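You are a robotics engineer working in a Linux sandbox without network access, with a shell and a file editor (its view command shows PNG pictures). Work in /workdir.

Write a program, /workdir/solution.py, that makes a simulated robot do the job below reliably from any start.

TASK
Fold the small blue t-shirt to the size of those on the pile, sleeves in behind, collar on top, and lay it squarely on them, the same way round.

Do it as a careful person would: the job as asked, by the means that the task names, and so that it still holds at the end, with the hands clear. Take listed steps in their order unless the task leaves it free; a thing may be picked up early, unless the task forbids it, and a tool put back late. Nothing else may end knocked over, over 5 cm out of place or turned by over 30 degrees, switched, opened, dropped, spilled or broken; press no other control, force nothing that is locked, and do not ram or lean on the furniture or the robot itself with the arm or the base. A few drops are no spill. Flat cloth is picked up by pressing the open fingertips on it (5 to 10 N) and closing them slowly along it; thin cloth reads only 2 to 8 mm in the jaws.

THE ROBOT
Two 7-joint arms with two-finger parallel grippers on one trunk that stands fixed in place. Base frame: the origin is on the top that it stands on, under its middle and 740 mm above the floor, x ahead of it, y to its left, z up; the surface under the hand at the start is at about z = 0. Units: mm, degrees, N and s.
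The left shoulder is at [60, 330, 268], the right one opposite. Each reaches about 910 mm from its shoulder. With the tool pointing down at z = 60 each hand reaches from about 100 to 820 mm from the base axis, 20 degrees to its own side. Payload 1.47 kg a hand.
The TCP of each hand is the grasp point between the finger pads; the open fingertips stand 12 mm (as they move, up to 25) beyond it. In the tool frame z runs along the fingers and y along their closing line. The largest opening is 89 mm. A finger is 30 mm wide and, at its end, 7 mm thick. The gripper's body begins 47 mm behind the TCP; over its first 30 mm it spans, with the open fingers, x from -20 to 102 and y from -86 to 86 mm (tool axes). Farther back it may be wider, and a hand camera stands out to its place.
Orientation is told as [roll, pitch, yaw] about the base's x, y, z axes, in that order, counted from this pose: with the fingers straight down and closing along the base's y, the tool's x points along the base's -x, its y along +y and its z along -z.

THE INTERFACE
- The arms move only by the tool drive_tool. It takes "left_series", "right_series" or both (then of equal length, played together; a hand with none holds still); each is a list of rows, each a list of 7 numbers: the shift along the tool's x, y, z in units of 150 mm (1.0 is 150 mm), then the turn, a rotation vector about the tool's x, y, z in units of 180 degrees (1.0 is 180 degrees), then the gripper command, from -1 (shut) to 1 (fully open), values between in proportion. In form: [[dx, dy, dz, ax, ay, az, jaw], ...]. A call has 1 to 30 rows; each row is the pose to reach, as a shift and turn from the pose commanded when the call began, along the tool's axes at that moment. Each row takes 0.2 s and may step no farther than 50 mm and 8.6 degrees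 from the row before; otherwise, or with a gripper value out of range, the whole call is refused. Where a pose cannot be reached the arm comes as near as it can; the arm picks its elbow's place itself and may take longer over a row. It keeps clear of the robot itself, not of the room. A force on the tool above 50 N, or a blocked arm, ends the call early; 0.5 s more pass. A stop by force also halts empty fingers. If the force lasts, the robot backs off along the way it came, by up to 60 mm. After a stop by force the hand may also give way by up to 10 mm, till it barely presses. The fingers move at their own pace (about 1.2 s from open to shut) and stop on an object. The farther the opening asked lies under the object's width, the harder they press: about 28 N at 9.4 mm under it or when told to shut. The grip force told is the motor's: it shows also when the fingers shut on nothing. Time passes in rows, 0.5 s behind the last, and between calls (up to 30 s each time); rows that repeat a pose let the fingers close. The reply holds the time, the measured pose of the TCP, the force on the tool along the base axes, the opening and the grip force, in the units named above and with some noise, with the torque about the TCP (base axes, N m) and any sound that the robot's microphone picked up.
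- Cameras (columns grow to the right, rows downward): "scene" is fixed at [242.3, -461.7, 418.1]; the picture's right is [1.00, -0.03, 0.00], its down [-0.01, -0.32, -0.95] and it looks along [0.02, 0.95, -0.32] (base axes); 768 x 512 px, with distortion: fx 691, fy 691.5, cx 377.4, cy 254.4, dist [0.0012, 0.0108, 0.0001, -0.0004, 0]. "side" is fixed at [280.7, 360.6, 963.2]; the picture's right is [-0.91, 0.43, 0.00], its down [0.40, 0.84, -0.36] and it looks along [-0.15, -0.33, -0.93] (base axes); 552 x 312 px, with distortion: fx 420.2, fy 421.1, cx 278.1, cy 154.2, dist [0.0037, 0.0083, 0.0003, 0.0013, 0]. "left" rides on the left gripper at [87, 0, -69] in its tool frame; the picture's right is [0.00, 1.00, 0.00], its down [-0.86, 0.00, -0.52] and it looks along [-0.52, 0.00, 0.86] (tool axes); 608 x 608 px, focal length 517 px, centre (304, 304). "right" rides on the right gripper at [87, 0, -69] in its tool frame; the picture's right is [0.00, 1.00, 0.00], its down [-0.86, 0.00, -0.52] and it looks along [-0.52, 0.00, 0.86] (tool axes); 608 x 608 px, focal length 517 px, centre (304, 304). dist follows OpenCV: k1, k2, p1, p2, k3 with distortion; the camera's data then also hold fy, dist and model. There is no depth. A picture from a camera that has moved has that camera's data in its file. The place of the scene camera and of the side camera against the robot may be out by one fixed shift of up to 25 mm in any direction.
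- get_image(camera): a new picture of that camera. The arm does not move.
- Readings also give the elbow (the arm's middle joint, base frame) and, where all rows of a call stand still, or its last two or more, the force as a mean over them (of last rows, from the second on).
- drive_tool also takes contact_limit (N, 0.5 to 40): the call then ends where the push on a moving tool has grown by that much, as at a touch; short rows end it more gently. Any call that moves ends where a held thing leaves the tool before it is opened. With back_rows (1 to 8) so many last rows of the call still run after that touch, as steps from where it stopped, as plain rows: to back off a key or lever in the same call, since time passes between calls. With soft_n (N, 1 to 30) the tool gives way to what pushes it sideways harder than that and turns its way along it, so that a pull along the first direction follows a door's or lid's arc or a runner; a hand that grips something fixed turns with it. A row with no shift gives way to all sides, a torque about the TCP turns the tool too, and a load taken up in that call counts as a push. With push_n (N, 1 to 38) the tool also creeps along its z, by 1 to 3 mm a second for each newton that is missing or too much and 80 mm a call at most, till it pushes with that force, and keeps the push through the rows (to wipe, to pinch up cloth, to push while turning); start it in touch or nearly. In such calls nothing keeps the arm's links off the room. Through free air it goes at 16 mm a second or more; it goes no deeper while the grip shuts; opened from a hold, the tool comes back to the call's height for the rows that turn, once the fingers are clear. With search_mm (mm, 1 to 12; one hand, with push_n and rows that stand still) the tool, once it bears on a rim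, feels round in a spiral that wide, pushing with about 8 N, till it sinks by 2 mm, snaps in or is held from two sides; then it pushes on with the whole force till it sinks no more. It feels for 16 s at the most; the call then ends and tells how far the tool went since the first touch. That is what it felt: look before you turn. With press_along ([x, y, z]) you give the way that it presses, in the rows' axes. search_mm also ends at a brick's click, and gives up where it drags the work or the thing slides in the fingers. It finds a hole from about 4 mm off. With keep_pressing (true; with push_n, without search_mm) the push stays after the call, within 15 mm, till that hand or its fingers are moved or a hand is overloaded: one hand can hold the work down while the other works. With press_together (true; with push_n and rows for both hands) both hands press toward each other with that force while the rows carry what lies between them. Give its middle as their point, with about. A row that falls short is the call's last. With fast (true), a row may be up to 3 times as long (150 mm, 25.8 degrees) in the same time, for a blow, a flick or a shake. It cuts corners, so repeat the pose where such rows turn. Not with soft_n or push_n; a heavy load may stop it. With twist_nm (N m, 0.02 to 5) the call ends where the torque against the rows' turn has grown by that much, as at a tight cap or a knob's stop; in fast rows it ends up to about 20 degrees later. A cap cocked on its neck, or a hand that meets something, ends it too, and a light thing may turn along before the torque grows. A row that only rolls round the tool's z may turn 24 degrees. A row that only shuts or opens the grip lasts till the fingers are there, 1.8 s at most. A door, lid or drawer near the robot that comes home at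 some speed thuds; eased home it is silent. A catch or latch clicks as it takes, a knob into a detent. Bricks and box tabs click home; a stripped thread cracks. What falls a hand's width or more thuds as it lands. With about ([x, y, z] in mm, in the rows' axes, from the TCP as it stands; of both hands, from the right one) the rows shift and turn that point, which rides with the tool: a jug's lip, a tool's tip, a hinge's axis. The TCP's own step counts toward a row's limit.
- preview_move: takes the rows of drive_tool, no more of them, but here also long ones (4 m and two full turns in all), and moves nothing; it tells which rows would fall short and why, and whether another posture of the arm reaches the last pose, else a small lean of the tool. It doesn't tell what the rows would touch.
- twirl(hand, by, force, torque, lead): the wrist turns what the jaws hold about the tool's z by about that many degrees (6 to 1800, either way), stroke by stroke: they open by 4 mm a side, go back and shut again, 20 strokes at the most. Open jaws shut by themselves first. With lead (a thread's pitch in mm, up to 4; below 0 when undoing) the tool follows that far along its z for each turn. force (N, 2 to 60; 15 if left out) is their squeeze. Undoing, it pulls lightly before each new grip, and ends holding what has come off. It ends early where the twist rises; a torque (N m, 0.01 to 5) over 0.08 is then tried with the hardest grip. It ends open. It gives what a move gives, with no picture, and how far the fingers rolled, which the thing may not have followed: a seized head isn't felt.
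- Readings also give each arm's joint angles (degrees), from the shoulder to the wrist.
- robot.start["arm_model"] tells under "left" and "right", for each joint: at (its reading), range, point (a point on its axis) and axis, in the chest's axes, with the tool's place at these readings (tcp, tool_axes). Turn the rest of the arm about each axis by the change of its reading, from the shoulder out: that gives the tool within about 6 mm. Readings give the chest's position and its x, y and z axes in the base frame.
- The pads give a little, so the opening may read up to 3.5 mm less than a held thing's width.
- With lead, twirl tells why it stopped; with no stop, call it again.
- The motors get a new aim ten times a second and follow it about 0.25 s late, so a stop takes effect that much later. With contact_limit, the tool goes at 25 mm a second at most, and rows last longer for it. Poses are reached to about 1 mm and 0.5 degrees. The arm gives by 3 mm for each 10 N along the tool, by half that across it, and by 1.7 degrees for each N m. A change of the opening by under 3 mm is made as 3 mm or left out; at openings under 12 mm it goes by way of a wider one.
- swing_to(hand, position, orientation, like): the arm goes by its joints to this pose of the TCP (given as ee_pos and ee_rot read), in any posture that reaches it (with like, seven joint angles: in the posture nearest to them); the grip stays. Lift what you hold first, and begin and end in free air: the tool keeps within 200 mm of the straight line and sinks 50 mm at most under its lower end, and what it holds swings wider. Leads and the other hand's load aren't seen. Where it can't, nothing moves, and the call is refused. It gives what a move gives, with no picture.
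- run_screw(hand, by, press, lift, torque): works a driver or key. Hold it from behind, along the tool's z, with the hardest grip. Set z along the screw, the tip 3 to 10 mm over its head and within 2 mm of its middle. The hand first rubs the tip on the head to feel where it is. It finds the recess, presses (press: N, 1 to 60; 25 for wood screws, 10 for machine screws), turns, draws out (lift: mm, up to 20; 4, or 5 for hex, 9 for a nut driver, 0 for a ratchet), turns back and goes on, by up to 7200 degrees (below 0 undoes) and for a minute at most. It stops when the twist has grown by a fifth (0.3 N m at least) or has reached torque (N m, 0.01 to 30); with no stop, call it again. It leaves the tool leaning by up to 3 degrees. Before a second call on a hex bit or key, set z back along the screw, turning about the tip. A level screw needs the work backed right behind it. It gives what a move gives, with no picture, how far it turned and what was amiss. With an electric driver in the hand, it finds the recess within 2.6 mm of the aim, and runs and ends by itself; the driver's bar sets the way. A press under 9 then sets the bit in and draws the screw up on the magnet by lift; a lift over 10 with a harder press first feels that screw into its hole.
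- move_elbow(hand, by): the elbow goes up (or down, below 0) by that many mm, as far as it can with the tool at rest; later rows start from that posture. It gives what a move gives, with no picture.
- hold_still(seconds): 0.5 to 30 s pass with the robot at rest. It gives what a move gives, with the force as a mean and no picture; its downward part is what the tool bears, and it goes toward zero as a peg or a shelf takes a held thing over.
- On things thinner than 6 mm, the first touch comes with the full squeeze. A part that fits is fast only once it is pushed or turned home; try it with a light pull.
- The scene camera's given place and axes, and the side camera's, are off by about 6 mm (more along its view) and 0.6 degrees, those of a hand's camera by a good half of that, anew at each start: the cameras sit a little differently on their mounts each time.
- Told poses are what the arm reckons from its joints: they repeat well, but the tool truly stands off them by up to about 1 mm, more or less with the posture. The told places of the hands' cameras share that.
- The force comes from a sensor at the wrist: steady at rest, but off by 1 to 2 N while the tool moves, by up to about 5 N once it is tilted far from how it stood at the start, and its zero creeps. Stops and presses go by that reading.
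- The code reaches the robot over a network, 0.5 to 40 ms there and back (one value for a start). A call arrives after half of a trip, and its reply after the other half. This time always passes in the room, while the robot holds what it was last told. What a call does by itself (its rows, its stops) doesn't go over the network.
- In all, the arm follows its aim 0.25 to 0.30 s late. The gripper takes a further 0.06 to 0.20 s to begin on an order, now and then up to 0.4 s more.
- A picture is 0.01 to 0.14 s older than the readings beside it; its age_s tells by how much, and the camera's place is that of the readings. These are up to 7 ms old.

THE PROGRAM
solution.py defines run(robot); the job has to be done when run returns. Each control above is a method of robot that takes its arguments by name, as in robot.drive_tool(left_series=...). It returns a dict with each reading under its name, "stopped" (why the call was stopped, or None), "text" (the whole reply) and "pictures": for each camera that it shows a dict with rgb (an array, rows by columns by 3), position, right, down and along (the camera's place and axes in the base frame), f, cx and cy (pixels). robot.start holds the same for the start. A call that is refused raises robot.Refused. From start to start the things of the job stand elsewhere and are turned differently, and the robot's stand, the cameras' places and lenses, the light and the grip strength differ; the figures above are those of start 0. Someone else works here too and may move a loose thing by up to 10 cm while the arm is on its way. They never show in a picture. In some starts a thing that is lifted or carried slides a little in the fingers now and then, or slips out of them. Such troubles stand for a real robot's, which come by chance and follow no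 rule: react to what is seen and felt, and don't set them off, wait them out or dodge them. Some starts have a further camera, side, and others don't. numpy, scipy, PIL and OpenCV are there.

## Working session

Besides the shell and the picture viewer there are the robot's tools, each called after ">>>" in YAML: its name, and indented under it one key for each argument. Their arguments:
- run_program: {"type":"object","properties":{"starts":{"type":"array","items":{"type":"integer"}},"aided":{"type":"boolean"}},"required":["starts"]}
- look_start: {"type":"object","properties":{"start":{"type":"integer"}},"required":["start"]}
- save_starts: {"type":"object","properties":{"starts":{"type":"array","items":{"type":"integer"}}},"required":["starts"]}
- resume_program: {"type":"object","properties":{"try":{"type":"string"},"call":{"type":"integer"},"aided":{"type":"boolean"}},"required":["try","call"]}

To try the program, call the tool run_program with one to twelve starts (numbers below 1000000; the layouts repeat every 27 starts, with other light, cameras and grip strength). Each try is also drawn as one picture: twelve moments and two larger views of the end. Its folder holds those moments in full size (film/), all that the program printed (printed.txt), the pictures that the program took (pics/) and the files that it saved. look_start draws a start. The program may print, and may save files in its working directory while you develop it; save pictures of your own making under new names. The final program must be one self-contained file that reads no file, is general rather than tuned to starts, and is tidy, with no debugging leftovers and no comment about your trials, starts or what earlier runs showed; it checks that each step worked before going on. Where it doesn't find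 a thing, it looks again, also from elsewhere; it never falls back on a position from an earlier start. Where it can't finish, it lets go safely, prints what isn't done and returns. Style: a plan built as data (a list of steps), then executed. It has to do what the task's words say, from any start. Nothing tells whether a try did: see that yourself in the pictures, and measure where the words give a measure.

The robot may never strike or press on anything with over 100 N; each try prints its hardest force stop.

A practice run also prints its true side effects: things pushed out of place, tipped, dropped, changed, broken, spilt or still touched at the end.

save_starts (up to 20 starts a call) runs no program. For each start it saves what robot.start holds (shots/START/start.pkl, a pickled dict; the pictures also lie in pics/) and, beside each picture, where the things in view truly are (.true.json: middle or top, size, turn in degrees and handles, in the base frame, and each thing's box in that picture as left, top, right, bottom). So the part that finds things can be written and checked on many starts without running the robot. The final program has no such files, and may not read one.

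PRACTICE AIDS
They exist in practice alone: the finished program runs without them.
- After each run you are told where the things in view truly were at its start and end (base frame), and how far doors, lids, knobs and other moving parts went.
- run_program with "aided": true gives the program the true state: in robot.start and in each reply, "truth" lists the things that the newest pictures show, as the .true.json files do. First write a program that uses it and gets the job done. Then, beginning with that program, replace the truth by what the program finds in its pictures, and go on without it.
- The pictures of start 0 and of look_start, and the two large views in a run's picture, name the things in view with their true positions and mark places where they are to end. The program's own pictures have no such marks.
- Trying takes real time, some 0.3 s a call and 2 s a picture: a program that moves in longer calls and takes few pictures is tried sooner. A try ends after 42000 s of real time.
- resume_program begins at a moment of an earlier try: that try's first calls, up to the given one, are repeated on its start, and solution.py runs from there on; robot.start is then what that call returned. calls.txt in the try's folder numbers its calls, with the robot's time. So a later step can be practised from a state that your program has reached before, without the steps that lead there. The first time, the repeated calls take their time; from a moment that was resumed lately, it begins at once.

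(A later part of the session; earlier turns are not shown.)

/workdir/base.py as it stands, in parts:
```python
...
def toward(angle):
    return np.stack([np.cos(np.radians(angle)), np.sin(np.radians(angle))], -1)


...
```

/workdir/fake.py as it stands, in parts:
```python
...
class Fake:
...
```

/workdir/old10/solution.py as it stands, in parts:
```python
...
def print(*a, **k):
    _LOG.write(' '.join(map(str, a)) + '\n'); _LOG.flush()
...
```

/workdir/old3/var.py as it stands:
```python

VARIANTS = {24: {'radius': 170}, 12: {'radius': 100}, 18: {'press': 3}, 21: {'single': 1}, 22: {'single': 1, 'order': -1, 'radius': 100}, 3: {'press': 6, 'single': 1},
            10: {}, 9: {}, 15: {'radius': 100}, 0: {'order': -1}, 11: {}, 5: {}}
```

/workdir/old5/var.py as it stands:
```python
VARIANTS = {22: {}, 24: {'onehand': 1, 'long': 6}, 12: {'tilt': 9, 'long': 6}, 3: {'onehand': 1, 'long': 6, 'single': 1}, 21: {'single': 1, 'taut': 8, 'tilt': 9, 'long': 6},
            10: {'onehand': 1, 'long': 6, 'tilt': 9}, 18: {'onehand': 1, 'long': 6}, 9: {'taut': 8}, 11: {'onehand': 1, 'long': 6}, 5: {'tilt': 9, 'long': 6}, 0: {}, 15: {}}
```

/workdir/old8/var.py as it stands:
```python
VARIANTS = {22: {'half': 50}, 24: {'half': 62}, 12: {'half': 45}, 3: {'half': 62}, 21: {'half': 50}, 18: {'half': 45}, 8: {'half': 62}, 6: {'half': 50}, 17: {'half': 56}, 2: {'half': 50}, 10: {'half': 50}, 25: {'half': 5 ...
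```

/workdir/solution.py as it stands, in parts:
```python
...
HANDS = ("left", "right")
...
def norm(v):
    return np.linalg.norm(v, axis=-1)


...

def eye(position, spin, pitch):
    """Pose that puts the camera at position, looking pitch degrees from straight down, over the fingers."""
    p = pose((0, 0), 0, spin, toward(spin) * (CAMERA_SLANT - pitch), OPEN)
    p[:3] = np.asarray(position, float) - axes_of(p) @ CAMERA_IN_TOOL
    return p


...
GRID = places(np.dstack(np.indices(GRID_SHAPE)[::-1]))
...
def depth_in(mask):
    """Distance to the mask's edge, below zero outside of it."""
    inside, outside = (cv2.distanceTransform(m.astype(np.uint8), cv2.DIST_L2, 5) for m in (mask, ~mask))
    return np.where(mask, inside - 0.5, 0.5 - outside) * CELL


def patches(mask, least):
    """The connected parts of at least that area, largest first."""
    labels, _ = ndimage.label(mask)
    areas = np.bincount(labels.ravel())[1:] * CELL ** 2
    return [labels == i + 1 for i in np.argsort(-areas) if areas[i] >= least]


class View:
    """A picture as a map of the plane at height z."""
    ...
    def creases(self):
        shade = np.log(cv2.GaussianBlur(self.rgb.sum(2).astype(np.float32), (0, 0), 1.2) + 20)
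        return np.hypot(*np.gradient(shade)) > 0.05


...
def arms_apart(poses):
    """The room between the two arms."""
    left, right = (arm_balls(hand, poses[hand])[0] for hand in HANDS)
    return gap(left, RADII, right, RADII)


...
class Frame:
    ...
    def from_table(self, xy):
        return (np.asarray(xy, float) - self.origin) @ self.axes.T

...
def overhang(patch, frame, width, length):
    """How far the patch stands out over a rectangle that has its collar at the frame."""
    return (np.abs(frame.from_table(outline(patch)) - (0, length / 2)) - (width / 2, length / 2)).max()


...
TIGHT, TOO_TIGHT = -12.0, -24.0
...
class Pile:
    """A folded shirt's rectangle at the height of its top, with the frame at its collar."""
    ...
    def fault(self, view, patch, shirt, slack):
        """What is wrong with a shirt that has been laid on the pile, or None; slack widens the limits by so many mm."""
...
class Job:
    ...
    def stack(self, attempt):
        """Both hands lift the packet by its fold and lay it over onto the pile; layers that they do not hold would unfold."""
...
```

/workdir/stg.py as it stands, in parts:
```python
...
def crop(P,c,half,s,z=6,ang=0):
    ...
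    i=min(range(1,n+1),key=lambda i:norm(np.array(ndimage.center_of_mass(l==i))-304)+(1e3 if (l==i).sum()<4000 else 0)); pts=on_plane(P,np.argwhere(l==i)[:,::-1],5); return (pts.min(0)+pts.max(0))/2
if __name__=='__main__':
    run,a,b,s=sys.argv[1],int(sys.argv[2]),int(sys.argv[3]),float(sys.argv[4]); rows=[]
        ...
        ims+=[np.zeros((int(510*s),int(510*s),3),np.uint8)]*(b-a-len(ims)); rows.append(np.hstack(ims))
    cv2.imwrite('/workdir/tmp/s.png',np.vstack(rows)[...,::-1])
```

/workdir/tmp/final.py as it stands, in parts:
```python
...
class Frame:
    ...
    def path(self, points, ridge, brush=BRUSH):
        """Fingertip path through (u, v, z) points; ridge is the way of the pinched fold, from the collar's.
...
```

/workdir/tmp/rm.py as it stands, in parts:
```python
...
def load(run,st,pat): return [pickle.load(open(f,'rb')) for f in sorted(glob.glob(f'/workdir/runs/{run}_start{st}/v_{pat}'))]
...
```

```bash
cd /workdir && cat > plain.py <<'EOF'
"""helpers for plain runs"""
import glob,json,os
from stg import *
PILES={167:(231,9,-117),168:(335,-256,-78),169:(336,-209,-109),170:(448,-291,-113),172:(232,-480,-89),173:(410,-46,-93),174:(290,-360,-77),175:(444,-165,-73),176:(290,-307,-65),178:(418,-180,-69),191:(227,-549,-69),193:(276,-517,-105)}
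if os.path.exists('/workdir/tmp/piles.json'): PILES.update({int(k):v for k,v in json.load(open('/workdir/tmp/piles.json')).items()})
def pics(run,st):
    out=[]
    for f in sorted(glob.glob(f'/workdir/runs/{run}_start{st}/pics/*.json')):
        n=os.path.basename(f)[:-5]
        if n.startswith('000') or 'true' in n: continue
        P={k:(np.array(v) if isinstance(v,list) else v) for k,v in json.load(open(f)).items()}
        P['rgb']=cv2.imread(f[:-5]+'.png')[...,::-1].copy(); P['name']=n; out.append(P)
    return out
def grid(ims,n,out='/workdir/tmp/s.png'):
    ims=list(ims)
    while len(ims)%n: ims.append(ims[0]*0)
    if os.path.exists(out): os.remove(out)
    cv2.imwrite(out,np.vstack([np.hstack(ims[i:i+n]) for i in range(0,len(ims),n)])[...,::-1])
def onpile(P,st,s=1.25):
    x,y,t=PILES[st]; c=np.array([x,y],float); ang=t+90
    im=crop(P,c+toward(ang)*10,(170,145),s,80,ang)
    H,W=im.shape[:2]; H+=20*s
    for a,b,col in((229/2,189/2,(255,0,0)),(229/2+25,189/2+25,(255,128,0))): cv2.rectangle(im,(int(W/2-b*s),int(H/2-a*s)),(int(W/2+b*s),int(H/2+a*s)),col,1)
    cv2.putText(im,f"{st} {P['name'][:3]}",(4,16),0,0.6,(255,0,0),2); return im
if __name__=='__main__':
    run=sys.argv[1]
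    grid([onpile(pics(run,int(st))[-1],int(st)) for st in sys.argv[2:]],4)
EOF
python3 plain.py 024 168 169 170 172 173 174 175 176 178 191 193
```

```text
(no output)
```

View /workdir/tmp/s.png

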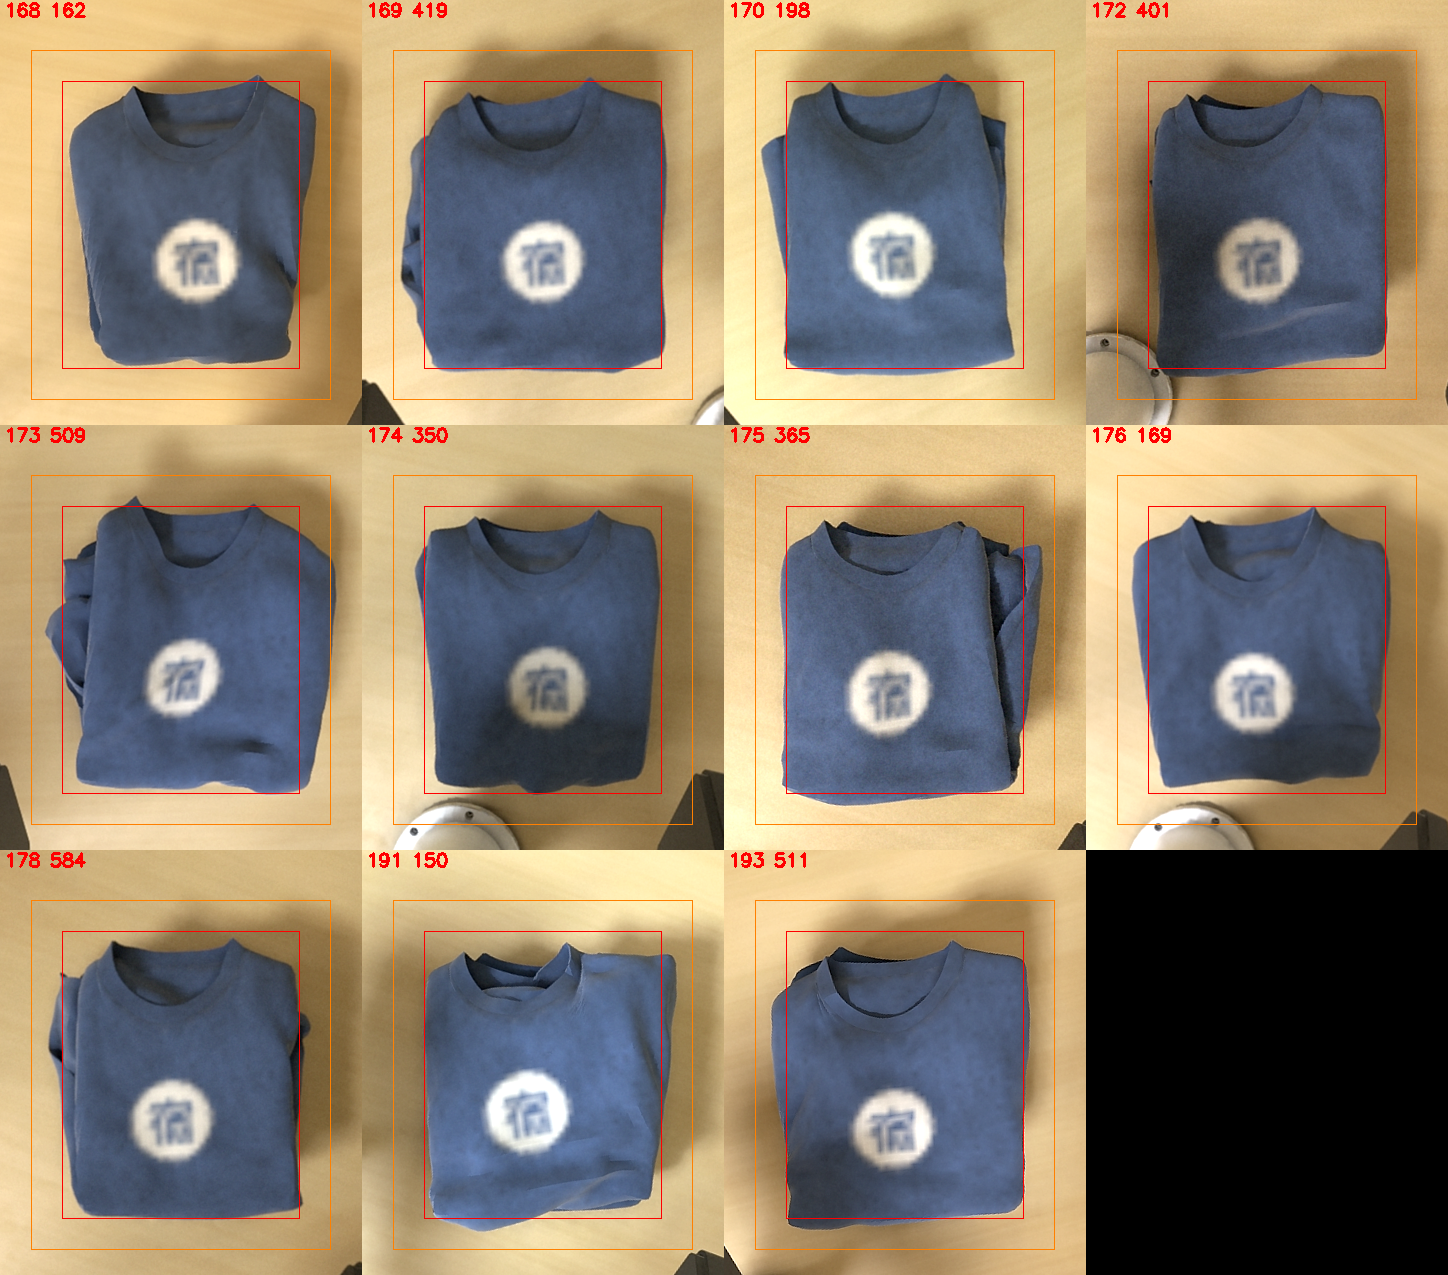

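```bash
cd /workdir && cat > tmp/seq.py <<'EOF'
import sys; sys.path.insert(0,'/workdir')
from plain import *
run,st=sys.argv[1],int(sys.argv[2]); s=float(sys.argv[3]) if len(sys.argv)>3 else 0.5
ims=[]
for P in pics(run,st)[3:]:
    im=cv2.resize(P['rgb'],None,fx=s,fy=s,interpolation=cv2.INTER_AREA); im=(255*np.clip(im/255.*1.3,0,1)**0.85).astype(np.uint8)
    cv2.putText(im,P['name'][:5],(4,14),0,0.5,(255,0,0),1); ims.append(im)
grid(ims,int(1900/(608*s)))
EOF
python3 tmp/seq.py 024 167 0.38
```

```text
(no output)
```

View /workdir/tmp/s.png

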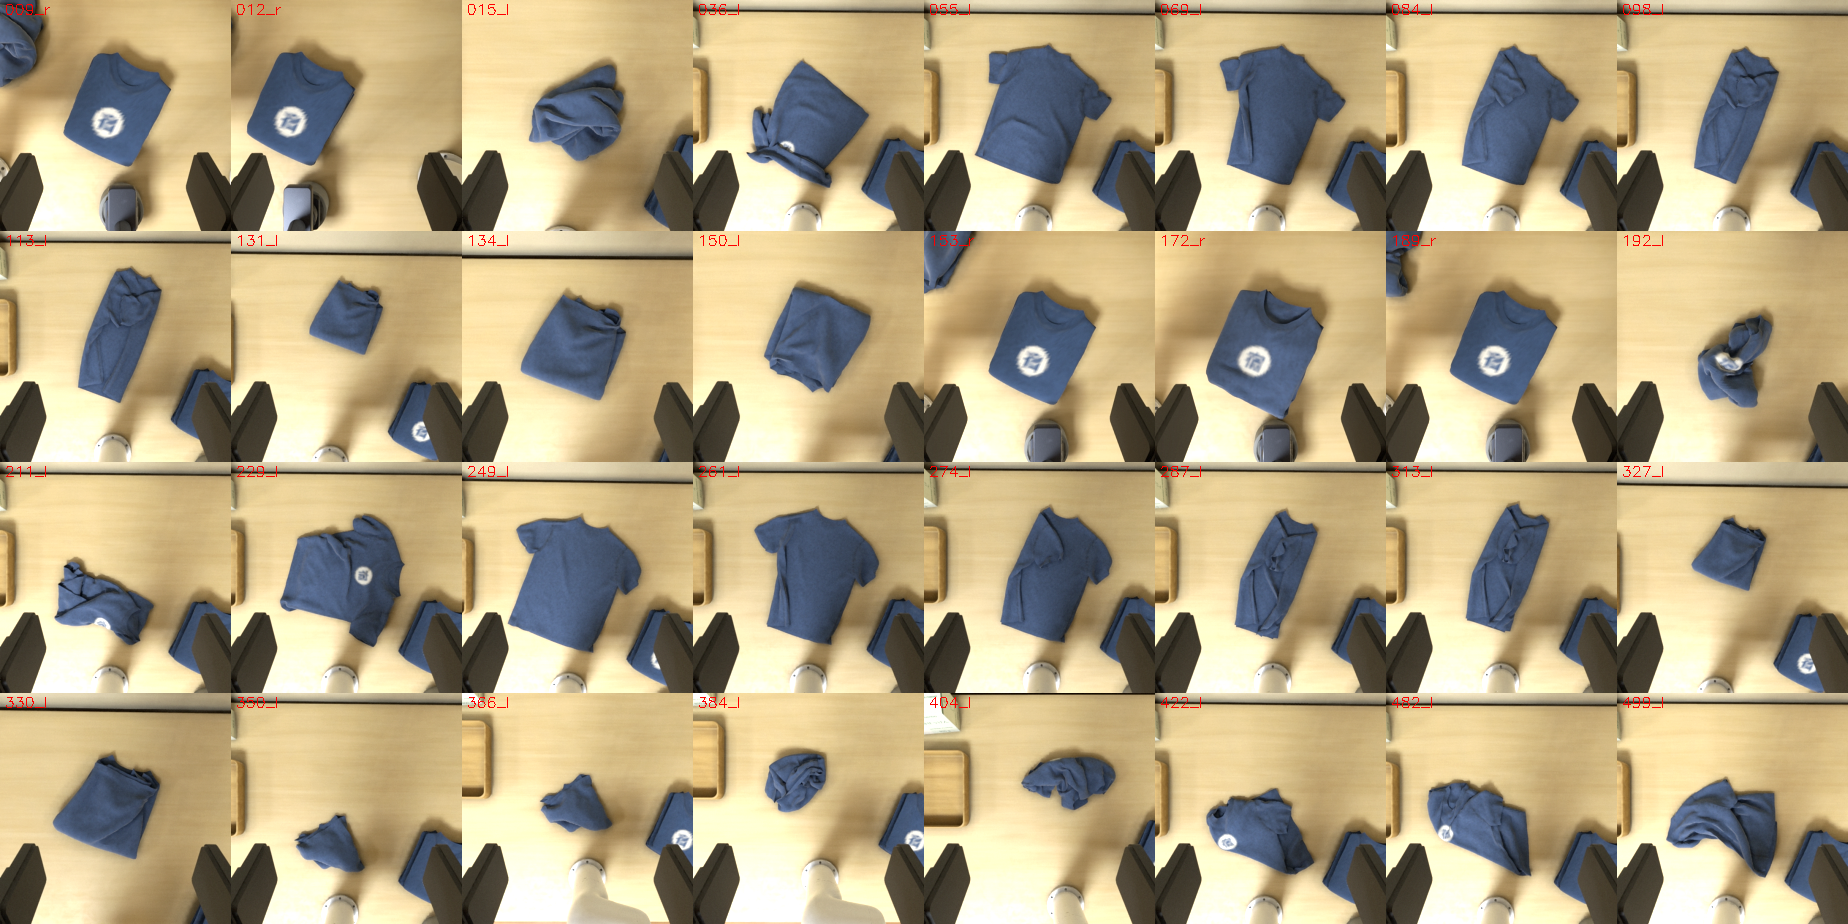

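```bash
cd /workdir && cat > tmp/rej.py <<'EOF'
import sys; sys.path.insert(0,'/workdir')
import solution as S
from plain import *
run=sys.argv[1]
ims=[]
for st in map(int,sys.argv[2:]):
    x,y,t=PILES[st]; ps=pics(run,st)
    near=[P for P in ps[3:] if abs(P['position'][2]-480)<15 and norm(P['position'][:2]-[x,y])<45]
    # pile reference
    def pile_of(P,z):
        v=S.View(P,z); f=S.patches(v.cloth,6000); p=min(f,key=lambda p: norm(S.GRID[p]-[x,y]).min()); return v,p,S.Pile(v,p,z)
    _,_,ref=pile_of(near[0],58.)
    for P in near[1:]:
        v,p,q=pile_of(P,58.)
        if q.logo is not None and norm(q.logo-ref.logo)<3 and abs(q.width-ref.width)<3 and abs(q.length-ref.length)<3: continue
        v,p,q=pile_of(P,83.)
        if q.logo is None: continue
        u,w=np.moveaxis(ref.frame.from_table(S.GRID)-ref.frame.from_table(q.logo),-1,0)
        chest=(S.depth_in(p)>20)&(S.depth_in(q.print)<-9)&(np.abs(u)<68)&(w>-63)&(w<47)
        cr=(v.creases()&chest).sum()*4
        print(st,P['name'],ref.fault(v,p,q,0),'print',round(q.print.sum()/ref.print.sum(),2),'creases',cr,'at',ref.frame.from_table(q.logo).round(), 'beyond',round(S.overhang(p,ref.frame,ref.width,ref.length)))
        if P is not ps[-1]: ims.append(onpile(P,st))
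grid(ims,5)
EOF
python3 tmp/rej.py 024 167 168 169 170 172 173 174 175 176 178 191 193
```

```text
167 172_right the shirt is creased print 0.9 creases 496 at [ 15. 145.] beyond 15
168 162_right None print 0.96 creases 368 at [ -8. 136.] beyond 15
169 172_right the shirt is too large print 0.94 creases 0 at [ -2. 139.] beyond 18
169 419_right None print 0.93 creases 0 at [ -2. 135.] beyond 19
170 198_right None print 0.96 creases 96 at [  6. 129.] beyond 18
172 180_right the shirt is creased print 0.92 creases 692 at [  0. 138.] beyond 12
172 401_right None print 0.98 creases 284 at [  3. 138.] beyond 13
173 201_right the shirt lies askew print 0.93 creases 280 at [ 23. 139.] beyond 18
173 509_right the shirt is creased print 0.78 creases 156 at [  1. 128.] beyond 30
174 350_right None print 0.92 creases 136 at [ -6. 136.] beyond 9
175 173_right the shirt is creased print 0.94 creases 556 at [ -8. 134.] beyond 20
175 365_right None print 0.92 creases 132 at [ 12. 140.] beyond 20
176 169_right None print 0.92 creases 20 at [ 12. 140.] beyond 17
178 372_right None print 0.95 creases 372 at [  0. 130.] beyond 20
178 584_right None print 0.92 creases 0 at [  9. 139.] beyond 16
191 150_right None print 0.91 creases 260 at [ 12. 130.] beyond 15
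193 319_right the shirt is creased print 0.82 creases 456 at [ -2. 150.] beyond 26
193 511_right None print 0.89 creases 96 at [  6. 150.] beyond 11
```

View /workdir/tmp/s.png

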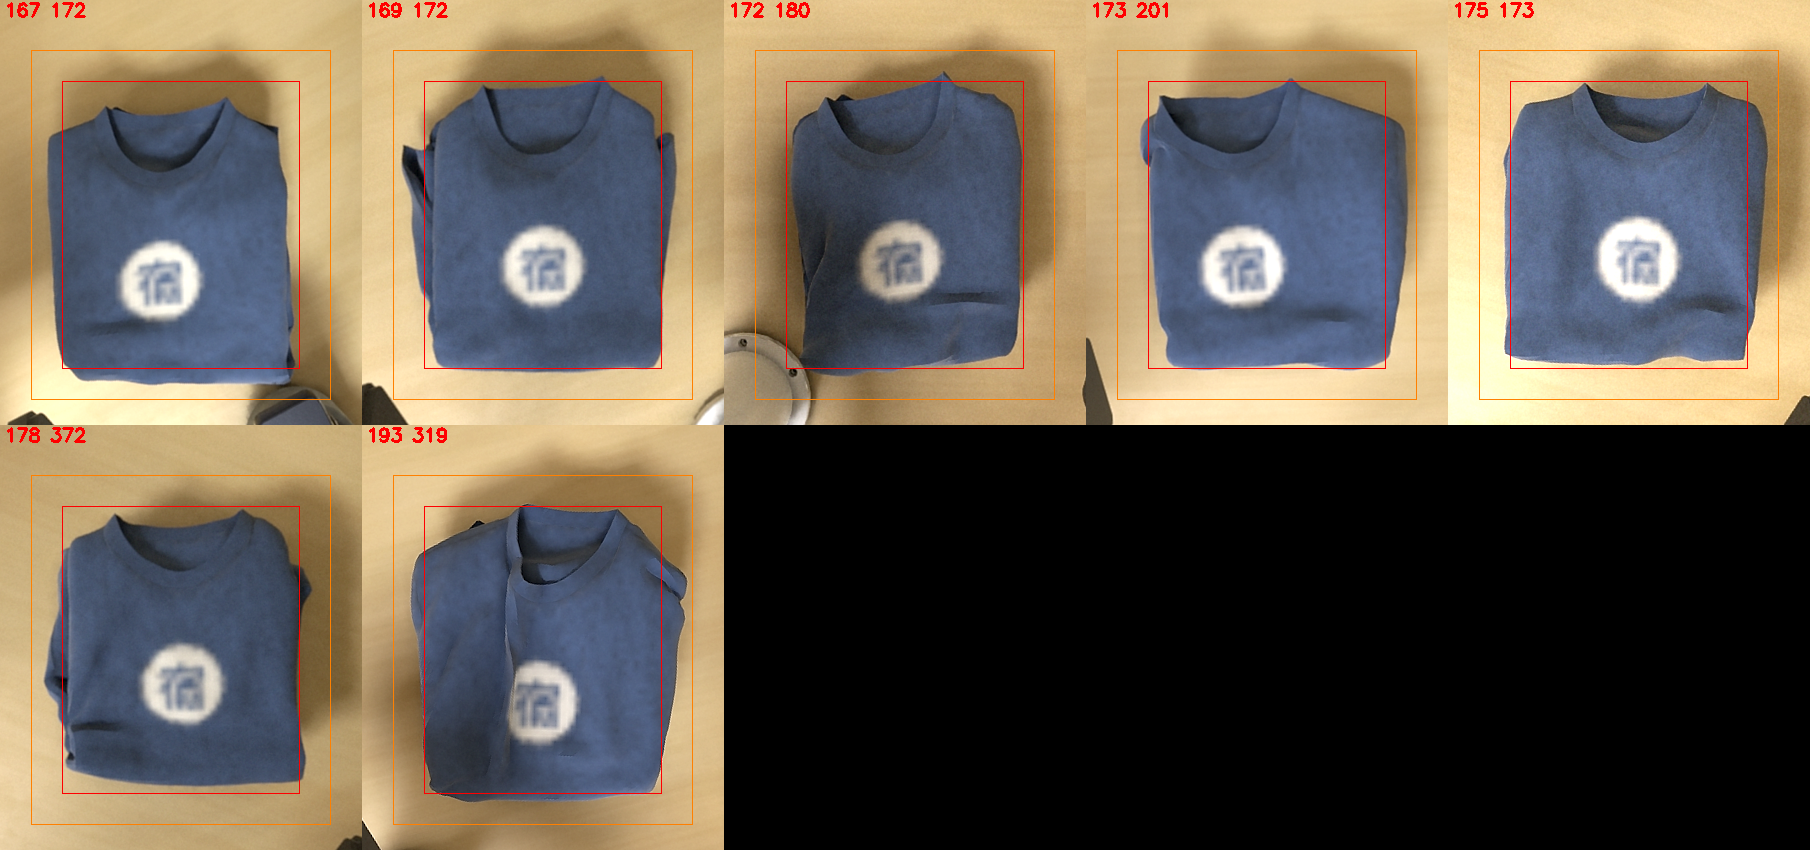

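```bash
cd /workdir && python3 tmp/seq.py 024 178 0.38; grep -n -i "stop\|force" runs/024_start178/calls.txt | head; ls runs/024_start178/film; ls runs/024_start178/pics | grep png | tr '\n' ' '; awk '$2>100 && $2<260' runs/024_start178/calls.txt | awk '{printf "%s:%s:%s ", $1,$2,substr($4,1,4)}'
```

```text
00_0s.png
01_55s.png
02_78s.png
03_119s.png
04_150s.png
05_192s.png
06_270s.png
07_334s.png
08_415s.png
09_570s.png
10_708s.png
11_863s.png
000_left.png 000_right.png 000_scene.png 000_side.png 002_left.png 003_right.png 005_left.png 009_right.png 012_right.png 015_left.png 038_left.png 060_left.png 076_left.png 091_left.png 107_left.png 124_left.png 127_left.png 145_left.png 148_right.png 168_left.png 187_left.png 190_right.png 208_left.png 226_left.png 244_left.png 261_left.png 275_left.png 288_left.png 302_left.png 317_left.png 320_left.png 335_left.png 338_right.png 351_left.png 354_right.png 372_right.png 388_right.png 391_left.png 409_left.png 427_left.png 455_left.png 469_left.png 481_left.png 493_left.png 506_left.png 520_left.png 533_left.png 547_left.png 550_left.png 565_left.png 568_right.png 584_right.png 45:101.3:swin 46:101.3:prev 47:103.3:driv 48:103.3:get_ 49:103.7:prev 50:103.8:prev 51:106.3:driv 52:108.2:driv 53:110.8:driv 54:111.7:driv 55:114.2:driv 56:116.5:driv 57:116.5:prev 58:118.9:driv 59:120.8:swin 60:120.8:prev 61:122.7:driv 62:122.8:get_ 63:123.0:prev 64:123.0:prev 65:126.2:driv 66:128.1:driv 67:130.5:driv 68:134.4:driv 69:136.6:driv 70:136.6:prev 71:139.0:driv 72:140.2:swin 73:140.2:prev 74:141.4:driv 75:141.4:get_ 76:141.6:prev 77:141.7:prev 78:144.1:driv 79:145.2:driv 80:147.6:driv 81:150.1:driv 82:153.1:driv 83:153.1:prev 84:156.1:driv 85:157.6:swin 86:157.6:prev 87:158.9:driv 88:158.9:get_ 89:161.2:prev 90:161.2:prev 91:162.8:driv 92:164.4:driv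 93:168.5:driv 94:169.2:driv 95:170.8:driv 96:172.9:driv 97:174.3:driv 98:174.3:prev 99:176.0:driv 100:177.3:swin 101:177.3:prev 102:178.7:driv 103:178.7:get_ 104:178.8:prev 105:180.1:driv 106:180.1:get_ 107:180.4:prev 108:180.5:prev 109:182.9:driv 110:184.1:driv 111:187.4:driv 112:191.8:driv 113:193.0:driv 114:198.0:driv 115:200.1:driv 116:202.0:driv 117:203.9:driv 118:203.9:prev 119:206.3:driv 120:206.3:prev 121:208.3:driv 122:208.3:get_ 123:208.4:prev 124:209.9:driv 125:209.9:get_ 126:239.9:prev 127:240.0:prev 128:243.1:driv 129:244.2:driv 130:250.6:driv 131:254.5:driv 132:255.8:driv 
```

View /workdir/tmp/s.png

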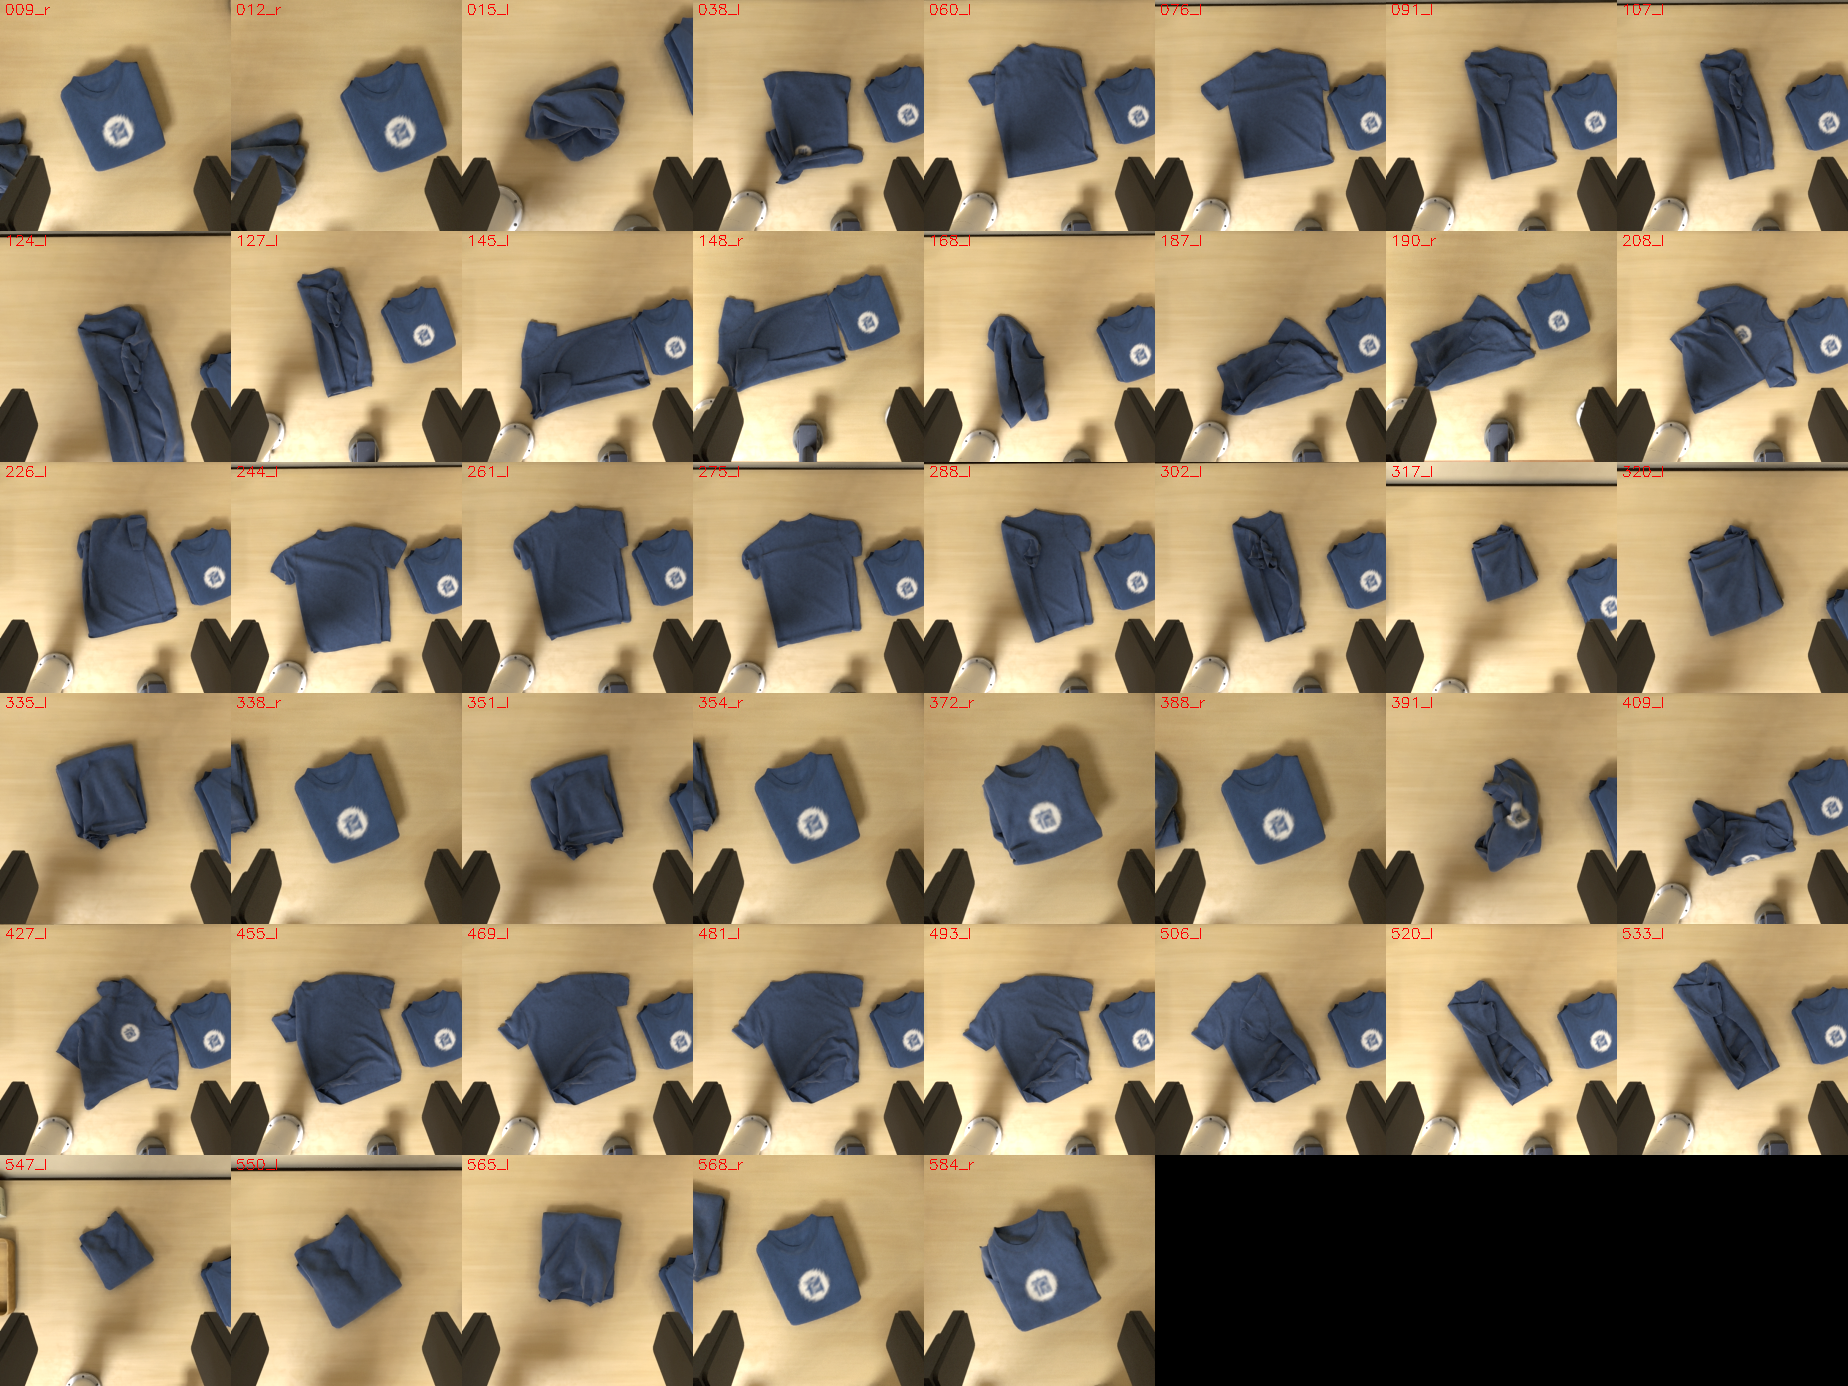

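```bash
cd /workdir && cat tmp/t5.py; cat var.py | head -80; ls tmp/*.py | tr '\n' ' '
```

```text
"""Offline dry run with a drawn shirt that follows the steps."""
import os,sys,time; sys.path.insert(0,'/workdir')
exec(open('/workdir/tmp/p1.py').read().split("if __name__")[0])
os.chdir('/workdir/tmp')
from fake import Fake
exec(open('/workdir/solution.py').read())
J={}
_init=Job.__init__
def init(self,r): _init(self,r); J['j']=self; J['stage']=0
Job.__init__=init
_pd=Job.put_down
def pd(self,*a):
    f=sys._getframe(1); n=f.f_code.co_name; _pd(self,*a); k=J['stage']
    if n=='lay_out': J['lay']=f.f_locals['lay']; J['stage']=min(k+1,2)
    if n=='fold_side': J['stage']=3+f.f_locals['rank']; J['first']=self.sides[0]
    if n in('fold_hem','turn_round'): J['stage']=5; J['packet']=self.frame
    if n=='stack': J['stage']=7
Job.put_down=pd
src=pickle.load(open('/workdir/runs/007_start24/v_003_run_left.pkl','rb')); sv=View(src,8); heap=outline(min(patches(sv.cloth,9000),key=lambda p:norm(GRID[p].mean(0)-[325,50])))-[325,50]
s1=pickle.load(open('/workdir/runs/007_start24/v_015_look_left.pkl','rb')); laid=Frame((260+417,113),0).from_table(outline(patches(View(s1,5).cloth,9000)[0]))
def draw(st):
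    room,pf,T=truth_room(st); w=WALL.get(st,782); yb=YB[st]; c=np.array(T['own_corners'])[:,:2]; ang=heading(np.array(T['neck'][:2])-T['centre'][:2])-80.5
    def pics(s,P,h):
        im=np.full((608,608,3),(190,165,115),np.uint8)
        def poly(pts,z,col): cv2.fillPoly(im,[np.clip(project(P,np.c_[pts,np.full(len(pts),z)]),-3000,3000).astype(np.int32)],col)
        poly(rect((w-306,yb),250,200,0),30,(120,90,40)); poly(rect((w,0),20,3000,0),0,(20,20,20)); poly(rect((w-61,yb+10),100,160,0),0,(250,250,250))
        B=(55,70,110); k=J["stage"]; f=J["lay"].frame if k else None; f=J['packet'] if k==5 else f
        circ=np.array([0,143])+32*toward(np.arange(0,360,20))
        for z in(0,30,62): poly(pf.to_table([(94,0),(94,229),(-94,229),(-94,0)]),z,B)
        poly(pf.to_table(circ),62,(220,220,215))
        if k==0: poly(turned(heap,ang)+T['centre'][:2],8,B)
        elif k==1: poly(f.to_table(laid),4,B)
        elif k<6:
            S=resample(SHAPE,4)
            if k>=3: S[:,0]=np.minimum(S[:,0],90-12*S[:,1]/445)
            if k>=4: S[:,0]=np.maximum(S[:,0],-90+12*S[:,1]/445)
            if k>=3: S[:,0]*=J['first']
            if k>=5: S[:,1]=np.minimum(S[:,1],215)
            poly(f.to_table(S),4,B)
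        return im
    return pics
for st in map(int,sys.argv[1:]):
    F=Fake(st,draw(st)); t=time.time(); _LOG=open(f'log{st}.txt','w'); VAR.clear(); VARIANTS.clear(); VAR.update(eval(os.environ.get("V","{}"))); run(F); _LOG.flush()
    L=open(f'log{st}.txt').read().split('\n'); builtins.print(st,f"cpu {time.time()-t:.0f} sim {F.st['time_s']:.0f}",' '.join(l.split()[0][:1]+':'+(l.split()[-1][:5] if l[:3]=='LAY' else l[8:] if l[:4]=='SETB' else l.split()[1]) for l in L if l[:4] in('LAY ','FIT ','SETB','NOWA','CRAS','FINA')),[l for l in L if l[:4]=='SITE'])
VARIANTS = {}
tmp/bias.py tmp/bm.py tmp/coll.py tmp/e20.py tmp/e21.py tmp/e22.py tmp/e23.py tmp/e30.py tmp/e31.py tmp/e32.py tmp/e33.py tmp/e34.py tmp/e35.py tmp/e36.py tmp/e37.py tmp/e38.py tmp/e39.py tmp/ed.py tmp/ev.py tmp/ev2.py tmp/ex1.py tmp/f1.py tmp/f2.py tmp/f3.py tmp/final.py tmp/fs.py tmp/g1.py tmp/hang.py tmp/hemstat.py tmp/hm.py tmp/k1.py tmp/k2.py tmp/last.py tmp/m1.py tmp/m2.py tmp/m3.py tmp/maps.py tmp/neck.py tmp/neck2.py tmp/p1.py tmp/p2.py tmp/p3.py tmp/p4.py tmp/p5.py tmp/p7.py tmp/ph.py tmp/ph2.py tmp/pk.py tmp/pk2.py tmp/q1.py tmp/r1.py tmp/r2.py tmp/r3.py tmp/redo.py tmp/rej.py tmp/rel.py tmp/rm.py tmp/s15.py tmp/s16.py tmp/s17.py tmp/sd.py tmp/seq.py tmp/sk.py tmp/slv.py tmp/sol_012.py tmp/sp.py tmp/sq.py tmp/st5.py tmp/t2.py tmp/t4.py tmp/t5.py tmp/tab.py tmp/top_a.py tmp/tr.py tmp/tw.py tmp/v1.py tmp/w1.py tmp/why.py tmp/x1.py tmp/z1.py 
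```

```bash
cd /workdir && python3 - <<'EOF'
import cv2,numpy as np,glob
ims=[cv2.imread(f) for f in sorted(glob.glob('runs/024_start178/film/0[3-5]*'))]
print([i.shape for i in ims])
cv2.imwrite('tmp/s.png',np.hstack(ims))
EOF
```

```text
[(400, 640, 3), (400, 640, 3), (400, 640, 3)]
```

```bash
cd /workdir && cat tmp/fake.py 2>/dev/null || cat fake.py; echo ------; cat tmp/coll.py | head -60; echo -----; head -c 1500 tmp/p1.py
```

```text
"""Kinematic stand-in for the robot: checks rows and reach offline; pictures come from a callback."""
import pickle, json, glob, numpy as np, cv2
from scipy.spatial.transform import Rotation as Rot
R0=np.diag([-1.,1,-1])
class Fake:
    class Refused(Exception): pass
    def __init__(s, start, pics=None):
        s.start=pickle.load(open(f'/workdir/shots/{start}/start.pkl','rb'))
        s.start['truth']=json.load(open(f'/workdir/shots/{start}/pics/000_scene.true.json'))['things']
        s.st={k:v for k,v in s.start.items() if k not in('pictures','arm_model')}; s.st['text']=''; s.pics=pics
        s.p={h:np.array(s.st[h+'_ee_pos']) for h in('left','right')}; s.R={h:Rot.from_euler('xyz',s.st[h+'_ee_rot'],degrees=True).as_matrix()@R0 for h in s.p}
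        s.trace=[]
    def drive_tool(s,left_series=None,right_series=None,**k):
        f=3 if k.get('fast') else 1
        if left_series and right_series: assert len(left_series)==len(right_series)
        n=len(left_series or right_series); assert 1<=n<=30
        if k.get('contact_limit'): left_series=left_series[:3]; right_series=right_series[:3]; n=len(left_series)
        s.st['stopped']='touch' if k.get('contact_limit') else None
        tr=[{h:(s.p[h],s.R[h]) for h in s.p} for _ in range(n)]
        for h,rows in(('left',left_series),('right',right_series)):
            if not rows: continue
            a=np.array(rows); prev=np.zeros(7)
            for i,r in enumerate(a):
                assert np.linalg.norm(r[:3]-prev[:3])*150<=50*f, 'step'
                assert np.degrees((Rot.from_rotvec(prev[3:6]*np.pi).inv()*Rot.from_rotvec(r[3:6]*np.pi)).magnitude())<=8.6*f,'turn'
                assert -1<=r[6]<=1; prev=r
                tr[i][h]=(s.p[h]+s.R[h]@r[:3]*150,s.R[h]@Rot.from_rotvec(r[3:6]*np.pi).as_matrix())
            s.p[h],s.R[h]=tr[-1][h]
            if k.get('push_n') and s.p[h][2]<60: s.p[h]=np.r_[s.p[h][:2],26.]
            s.st[h+'_ee_pos']=s.p[h].round(1).tolist(); s.st[h+'_ee_rot']=Rot.from_matrix(s.R[h]@R0).as_euler('xyz',degrees=True).tolist()
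            s.st[h+'_opening']=max(3.,(a[-1,6]+1)*44.5); m=1 if h=='left' else -1; s.sp=getattr(s,'sp',{}); b=np.degrees(np.arctan2(s.p[h][1]-330*m,s.p[h][0]-60)); q=s.sp.get(h,None)
            if q is None: q=np.degrees(np.arctan2(s.start[h+'_ee_pos'][1]-330*m,s.start[h+'_ee_pos'][0]-60))+m*s.start[h+'_joint angles'][6]
            for t in tr: y=np.degrees(np.arctan2(t[h][1][1,1],t[h][1][0,1]))+90; q+=(y-q+180)%360-180
            s.sp[h]=q; s.st[h+'_joint angles']=[0]*6+[m*(q-b)]
        s.trace+=tr; s.st['time_s']+=0.5+0.2*n
        return dict(s.st)
    def preview_move(s,**k): return {'text':'ok'}
    def swing_to(s,**k): return dict(s.st)
    def hold_still(s,seconds): return dict(s.st)
    def camera(s,h):
        R=s.R[h]; return dict(position=s.p[h]+R@[87,0,-69],right=R[:,1],down=R@[-.8564,0,-.5164],along=R@[-.5164,0,.8564],f=516.9,cx=304.,cy=304.)
    def get_image(s,camera):
        if camera in s.p: P=s.camera(camera); P['rgb']=s.pics(s,P,camera)
        else: P=s.start['pictures'][camera]
        return dict(s.st,pictures={camera:P})
------
import glob,pickle,re,sys
exec(''.join(open('/workdir/'+f).read() for f in('base.py','top.py','plan.py','folds.py')))
out=[]
for d in sorted(glob.glob('/workdir/runs/0*_start*')):
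    r=int(d.split('/')[-1][:3])
    if r<6 or r==13: continue
    for f in sorted(glob.glob(d+'/v_*.pkl')):
        if 'survey' in f or 'pile' in f or 'scene' in f or 'side' in f.split('_')[-1]: continue
        P=pickle.load(open(f,'rb')); T=[t for t in P.get('truth') or [] if t['name'].startswith('small')]
        if not T or P['along'][2]>-0.9: continue
        t=T[0]
        if t['lies_open']<0.3 or t['top_z']>70: continue
        V=View(P,5); ps=patches(V.cloth,9000)
        if not ps: continue
        p=min(ps,key=lambda p:norm(GRID[p].mean(0)-t['centre'][:2]))
        if not V.whole(p): continue
        piles=[x for x in P['truth'] if x['name'].startswith('folded')]
        if any(sample(p.astype(np.float32),np.array([x['centre'][:2]]))[0]>0.5 for x in piles): continue
        lg=V.logo(p)
        out.append(dict(f=f,patch=np.packbits(p),t=t,logo=GRID[lg].mean(0) if lg.sum()*4>250 else None,la=lg.sum()*4))
pickle.dump(out,open('/workdir/tmp/states.pkl','wb')); print(len(out))
-----
import sys,glob,pickle,time,json
exec(''.join(open('/workdir/'+f).read() for f in('base.py','top.py','plan.py','folds.py')))
np.set_printoptions(precision=0,suppress=True)
YB=dict(zip([0,1,2,3,4,5,6,7,8,9,10,11,12,13,14,15,16,17,18,19,20,21,22,23,24,25,26],[660,460,310,510,310,760,610,610,510,660,310,710,460,610,610,510,660,410,510,460,610,410,510,660,510,310,610]))
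WALL={0:686,1:734,6:734,12:734,19:734,15:588}
def rect(c,l,w,a): return np.array(c)+np.array([turned([sx*l/2,sy*w/2],a) for sx,sy in((1,1),(1,-1),(-1,-1),(-1,1))])
def truth_room(s):
    T=json.load(open(f'/workdir/shots/{s}/pics/000_scene.true.json'))['things']
    for c in('left','right','side'):
        try: T+=json.load(open(f'/workdir/shots/{s}/pics/000_{c}.true.json'))['things']
        except: pass
    p=max((t for t in T if t['name'].startswith('folded')),key=lambda t:t['centre'][2]); yaw=[v for k,v in p.items() if 'yaw' in k or 'turn' in k][0]
    w=WALL.get(s,782); yb=YB[s]; X,Y=GRID[...,0],GRID[...,1]
    top=(X<w-12)&(X>0)&(Y<yb+110)&(Y>yb-1260)&~filled(rect((w-306,yb),260,210,0))&~filled(rect((w-61,yb+10),110,170,0))
    for b,r in(((60,330),72),((60,-330),72),((0,0),70)): top&=norm(GRID-b)>r
    pile=filled(rect(p['centre'][:2],239,199,yaw+90))
    return Room(top,pile,62),Frame(np.array(p['centre'][:2])+114*toward(yaw+90),yaw+90),T[0]
if __name__=='__main__':
    FOOT=np.vstack([resample(SHAPE*[0.94,1],40),[(u,v) for u in(-70,70) for v in(100,220,340)]])
    for s in (0,5,7,9,11,13,15,16,23,26,2,8):
```

```bash
cd /workdir && cat > tmp/rp.py <<'EOF'
"""rp.py RUN start npics [solution]: replays the recorded pictures through the program on a kinematic stand-in"""
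import sys,os; sys.path.insert(0,'/workdir'); sys.path.insert(0,'/workdir/tmp')
import plain
from fake import Fake
run_,st,N=sys.argv[1],int(sys.argv[2]),int(sys.argv[3])
exec(open(sys.argv[4] if len(sys.argv)>4 else f'/workdir/runs/{run_}_start{st}/solution.py').read())
np.set_printoptions(precision=0,suppress=True,linewidth=200)
PS=plain.pics(run_,st)
class Done(BaseException): pass
class F(Fake):
    n=0
    def get_image(s,camera):
        if s.n>=min(N,len(PS)): raise Done()
        P=PS[s.n]; s.n+=1; print('PIC',s.n,P['name'],camera,sys._getframe(3).f_code.co_name); return dict(s.st,pictures={camera:P})
    def drive_tool(s,left_series=None,right_series=None,**k):
        if k.get('contact_limit',0)>=4: k={}
        r=Fake.drive_tool(s,left_series,right_series,**k)
        if any(f in ('stack','turn_round') for f in [x.function for x in __import__('inspect').stack()]):
            for h in HANDS: r[h+'_opening']=max(r[h+'_opening'],7.)
        return r
_ch=Job.choose; WAYS=[]
def ch(self,ways,least=TOO_TIGHT):
    r=_ch(self,ways,least)
    if r:
        sp=[s for s,p in ways if p is r[1]][0]; p=r[1]; WAYS.append((sys._getframe(1).f_code.co_name,sp,p,self))
        print('  WAY',sys._getframe(1).f_code.co_name,round(sp),list(p),'gap',arms_apart({h:np.array(p[h]) for h in HANDS}) if len(p)==2 else '')
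        if os.environ.get('FULL') and len(p)==2:
            for a,b in zip(p['left'],p['right']): print('     ',a,b)
    return r
Job.choose=ch
try: run(F(st%27))
except Done: pass
EOF
FULL=1 python3 tmp/rp.py 024 178 11 2>&1 | tail -32
```

```text
      [195. 197.  39. -76.   0.  27.  30.] [261. -52.  33. -76.   0.   0.  30.]
      [160. 189.  39. -76.   0.  27.  30.] [226. -60.  33. -76.   0.   0.  30.]
PIC 8 060_left left find_shirt
  WAY draw_sleeves 25 ['left', 'right'] gap [243. 228. 275. 301.]
      [492. 348.  24.  12.   0.   0.  42.] [543. -32.  24.  12.   0.   0.  42.]
      [494. 340.  37.  12.   0.   0.   0.] [541. -24.  37.  12.   0.   0.   0.]
      [490. 345.  37.  12.   0.   0.  30.] [554. -65.  37.  12.   0.   0.  30.]
      [481. 356.  37.  12.   0.   0.  30.] [558. -78.  37.  12.   0.   0.  30.]
PIC 9 076_left left find_shirt
  WAY <genexpr> 25 ['left', 'right'] gap [ 69.  88. 100. 101.  85.  89.]
      [484. 350.  24.  11.   0.   0.  42.] [214. 212.  24. 191.   0.   0.  42.]
      [489. 326.  62.  11.   0.   0.   0.] [218. 191.  42. 191.   0.   0.   0.]
      [494. 251. 132.  11.   0.   0.   0.] [207. 163.  66. 191.   0.   0.   0.]
      [500. 172. 119.  11.   0.   0.   0.] [214. 127.  62. 191.   0.   0.   0.]
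      [516.  93.  40.  11.   0.   0.  30.] [220.  96.  38. 191.   0.   0.  30.]
      [523.  57.  40.  11.   0.   0.  30.] [227.  61.  38. 191.   0.   0.  30.]
PIC 10 091_left left find_shirt
  WAY <genexpr> 12 ['right', 'left'] gap [108.  81.  75.  71.  70.  74.]
      [ 249.  -70.   28. -168.   24.    5.   42.] [563. -42.  24.  12.   0.   0.  42.]
      [ 255.  -47.   42. -168.    0.    0.    0.] [559. -19.  45.  12.   0.   0.   0.]
      [ 246.  -30.   66. -168.    0.    0.    0.] [542.  19.  84.  12.   0.   0.   0.]
      [ 240.    1.   62. -168.    0.    0.    0.] [524.  60.  77.  12.   0.   0.   0.]
      [ 235.   26.   38. -168.    0.    0.   30.] [516.  98.  40.  12.   0.   0.  30.]
      [ 227.   61.   38. -168.    0.    0.   30.] [509. 133.  40.  12.   0.   0.  30.]
PIC 11 107_left left find_shirt
  WAY fold_hem 19 ['left', 'right'] gap [30. 38. 53. 53. 48. 46.]
      [206.  99.  25. 104.   0.   1.  42.] [234.  -7.  26. -73.  -2.   6.  42.]
      [260. 117.  92. 107.   7.   1.   0.] [291.  10.  94. -73.  -2.   8.   0.]
      [374. 146. 170. 107.   2.  -8.   0.] [405.  36. 172. -73.  -2.   8.   0.]
      [487. 172. 151. 107.   2.  -8.   0.] [519.  62. 152. -73.  -2.   8.   0.]
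      [597. 206.  50. 107.   2.  -8.  30.] [627.  97.  53. -73.   8.   8.  30.]
      [631. 217.  50. 107.   2.  -8.  30.] [657. 107.  54. -73.  18.   8.  30.]
```

```bash
cd /workdir && python3 tmp/seq.py 024 174 0.34 && cp tmp/s.png tmp/a.png && python3 tmp/seq.py 024 193 0.34 && python3 -c "
import cv2,numpy as np
cv2.imwrite('tmp/s.png',np.vstack([cv2.imread('tmp/a.png'),cv2.imread('tmp/s.png')]))"
```

```text
(no output)
```

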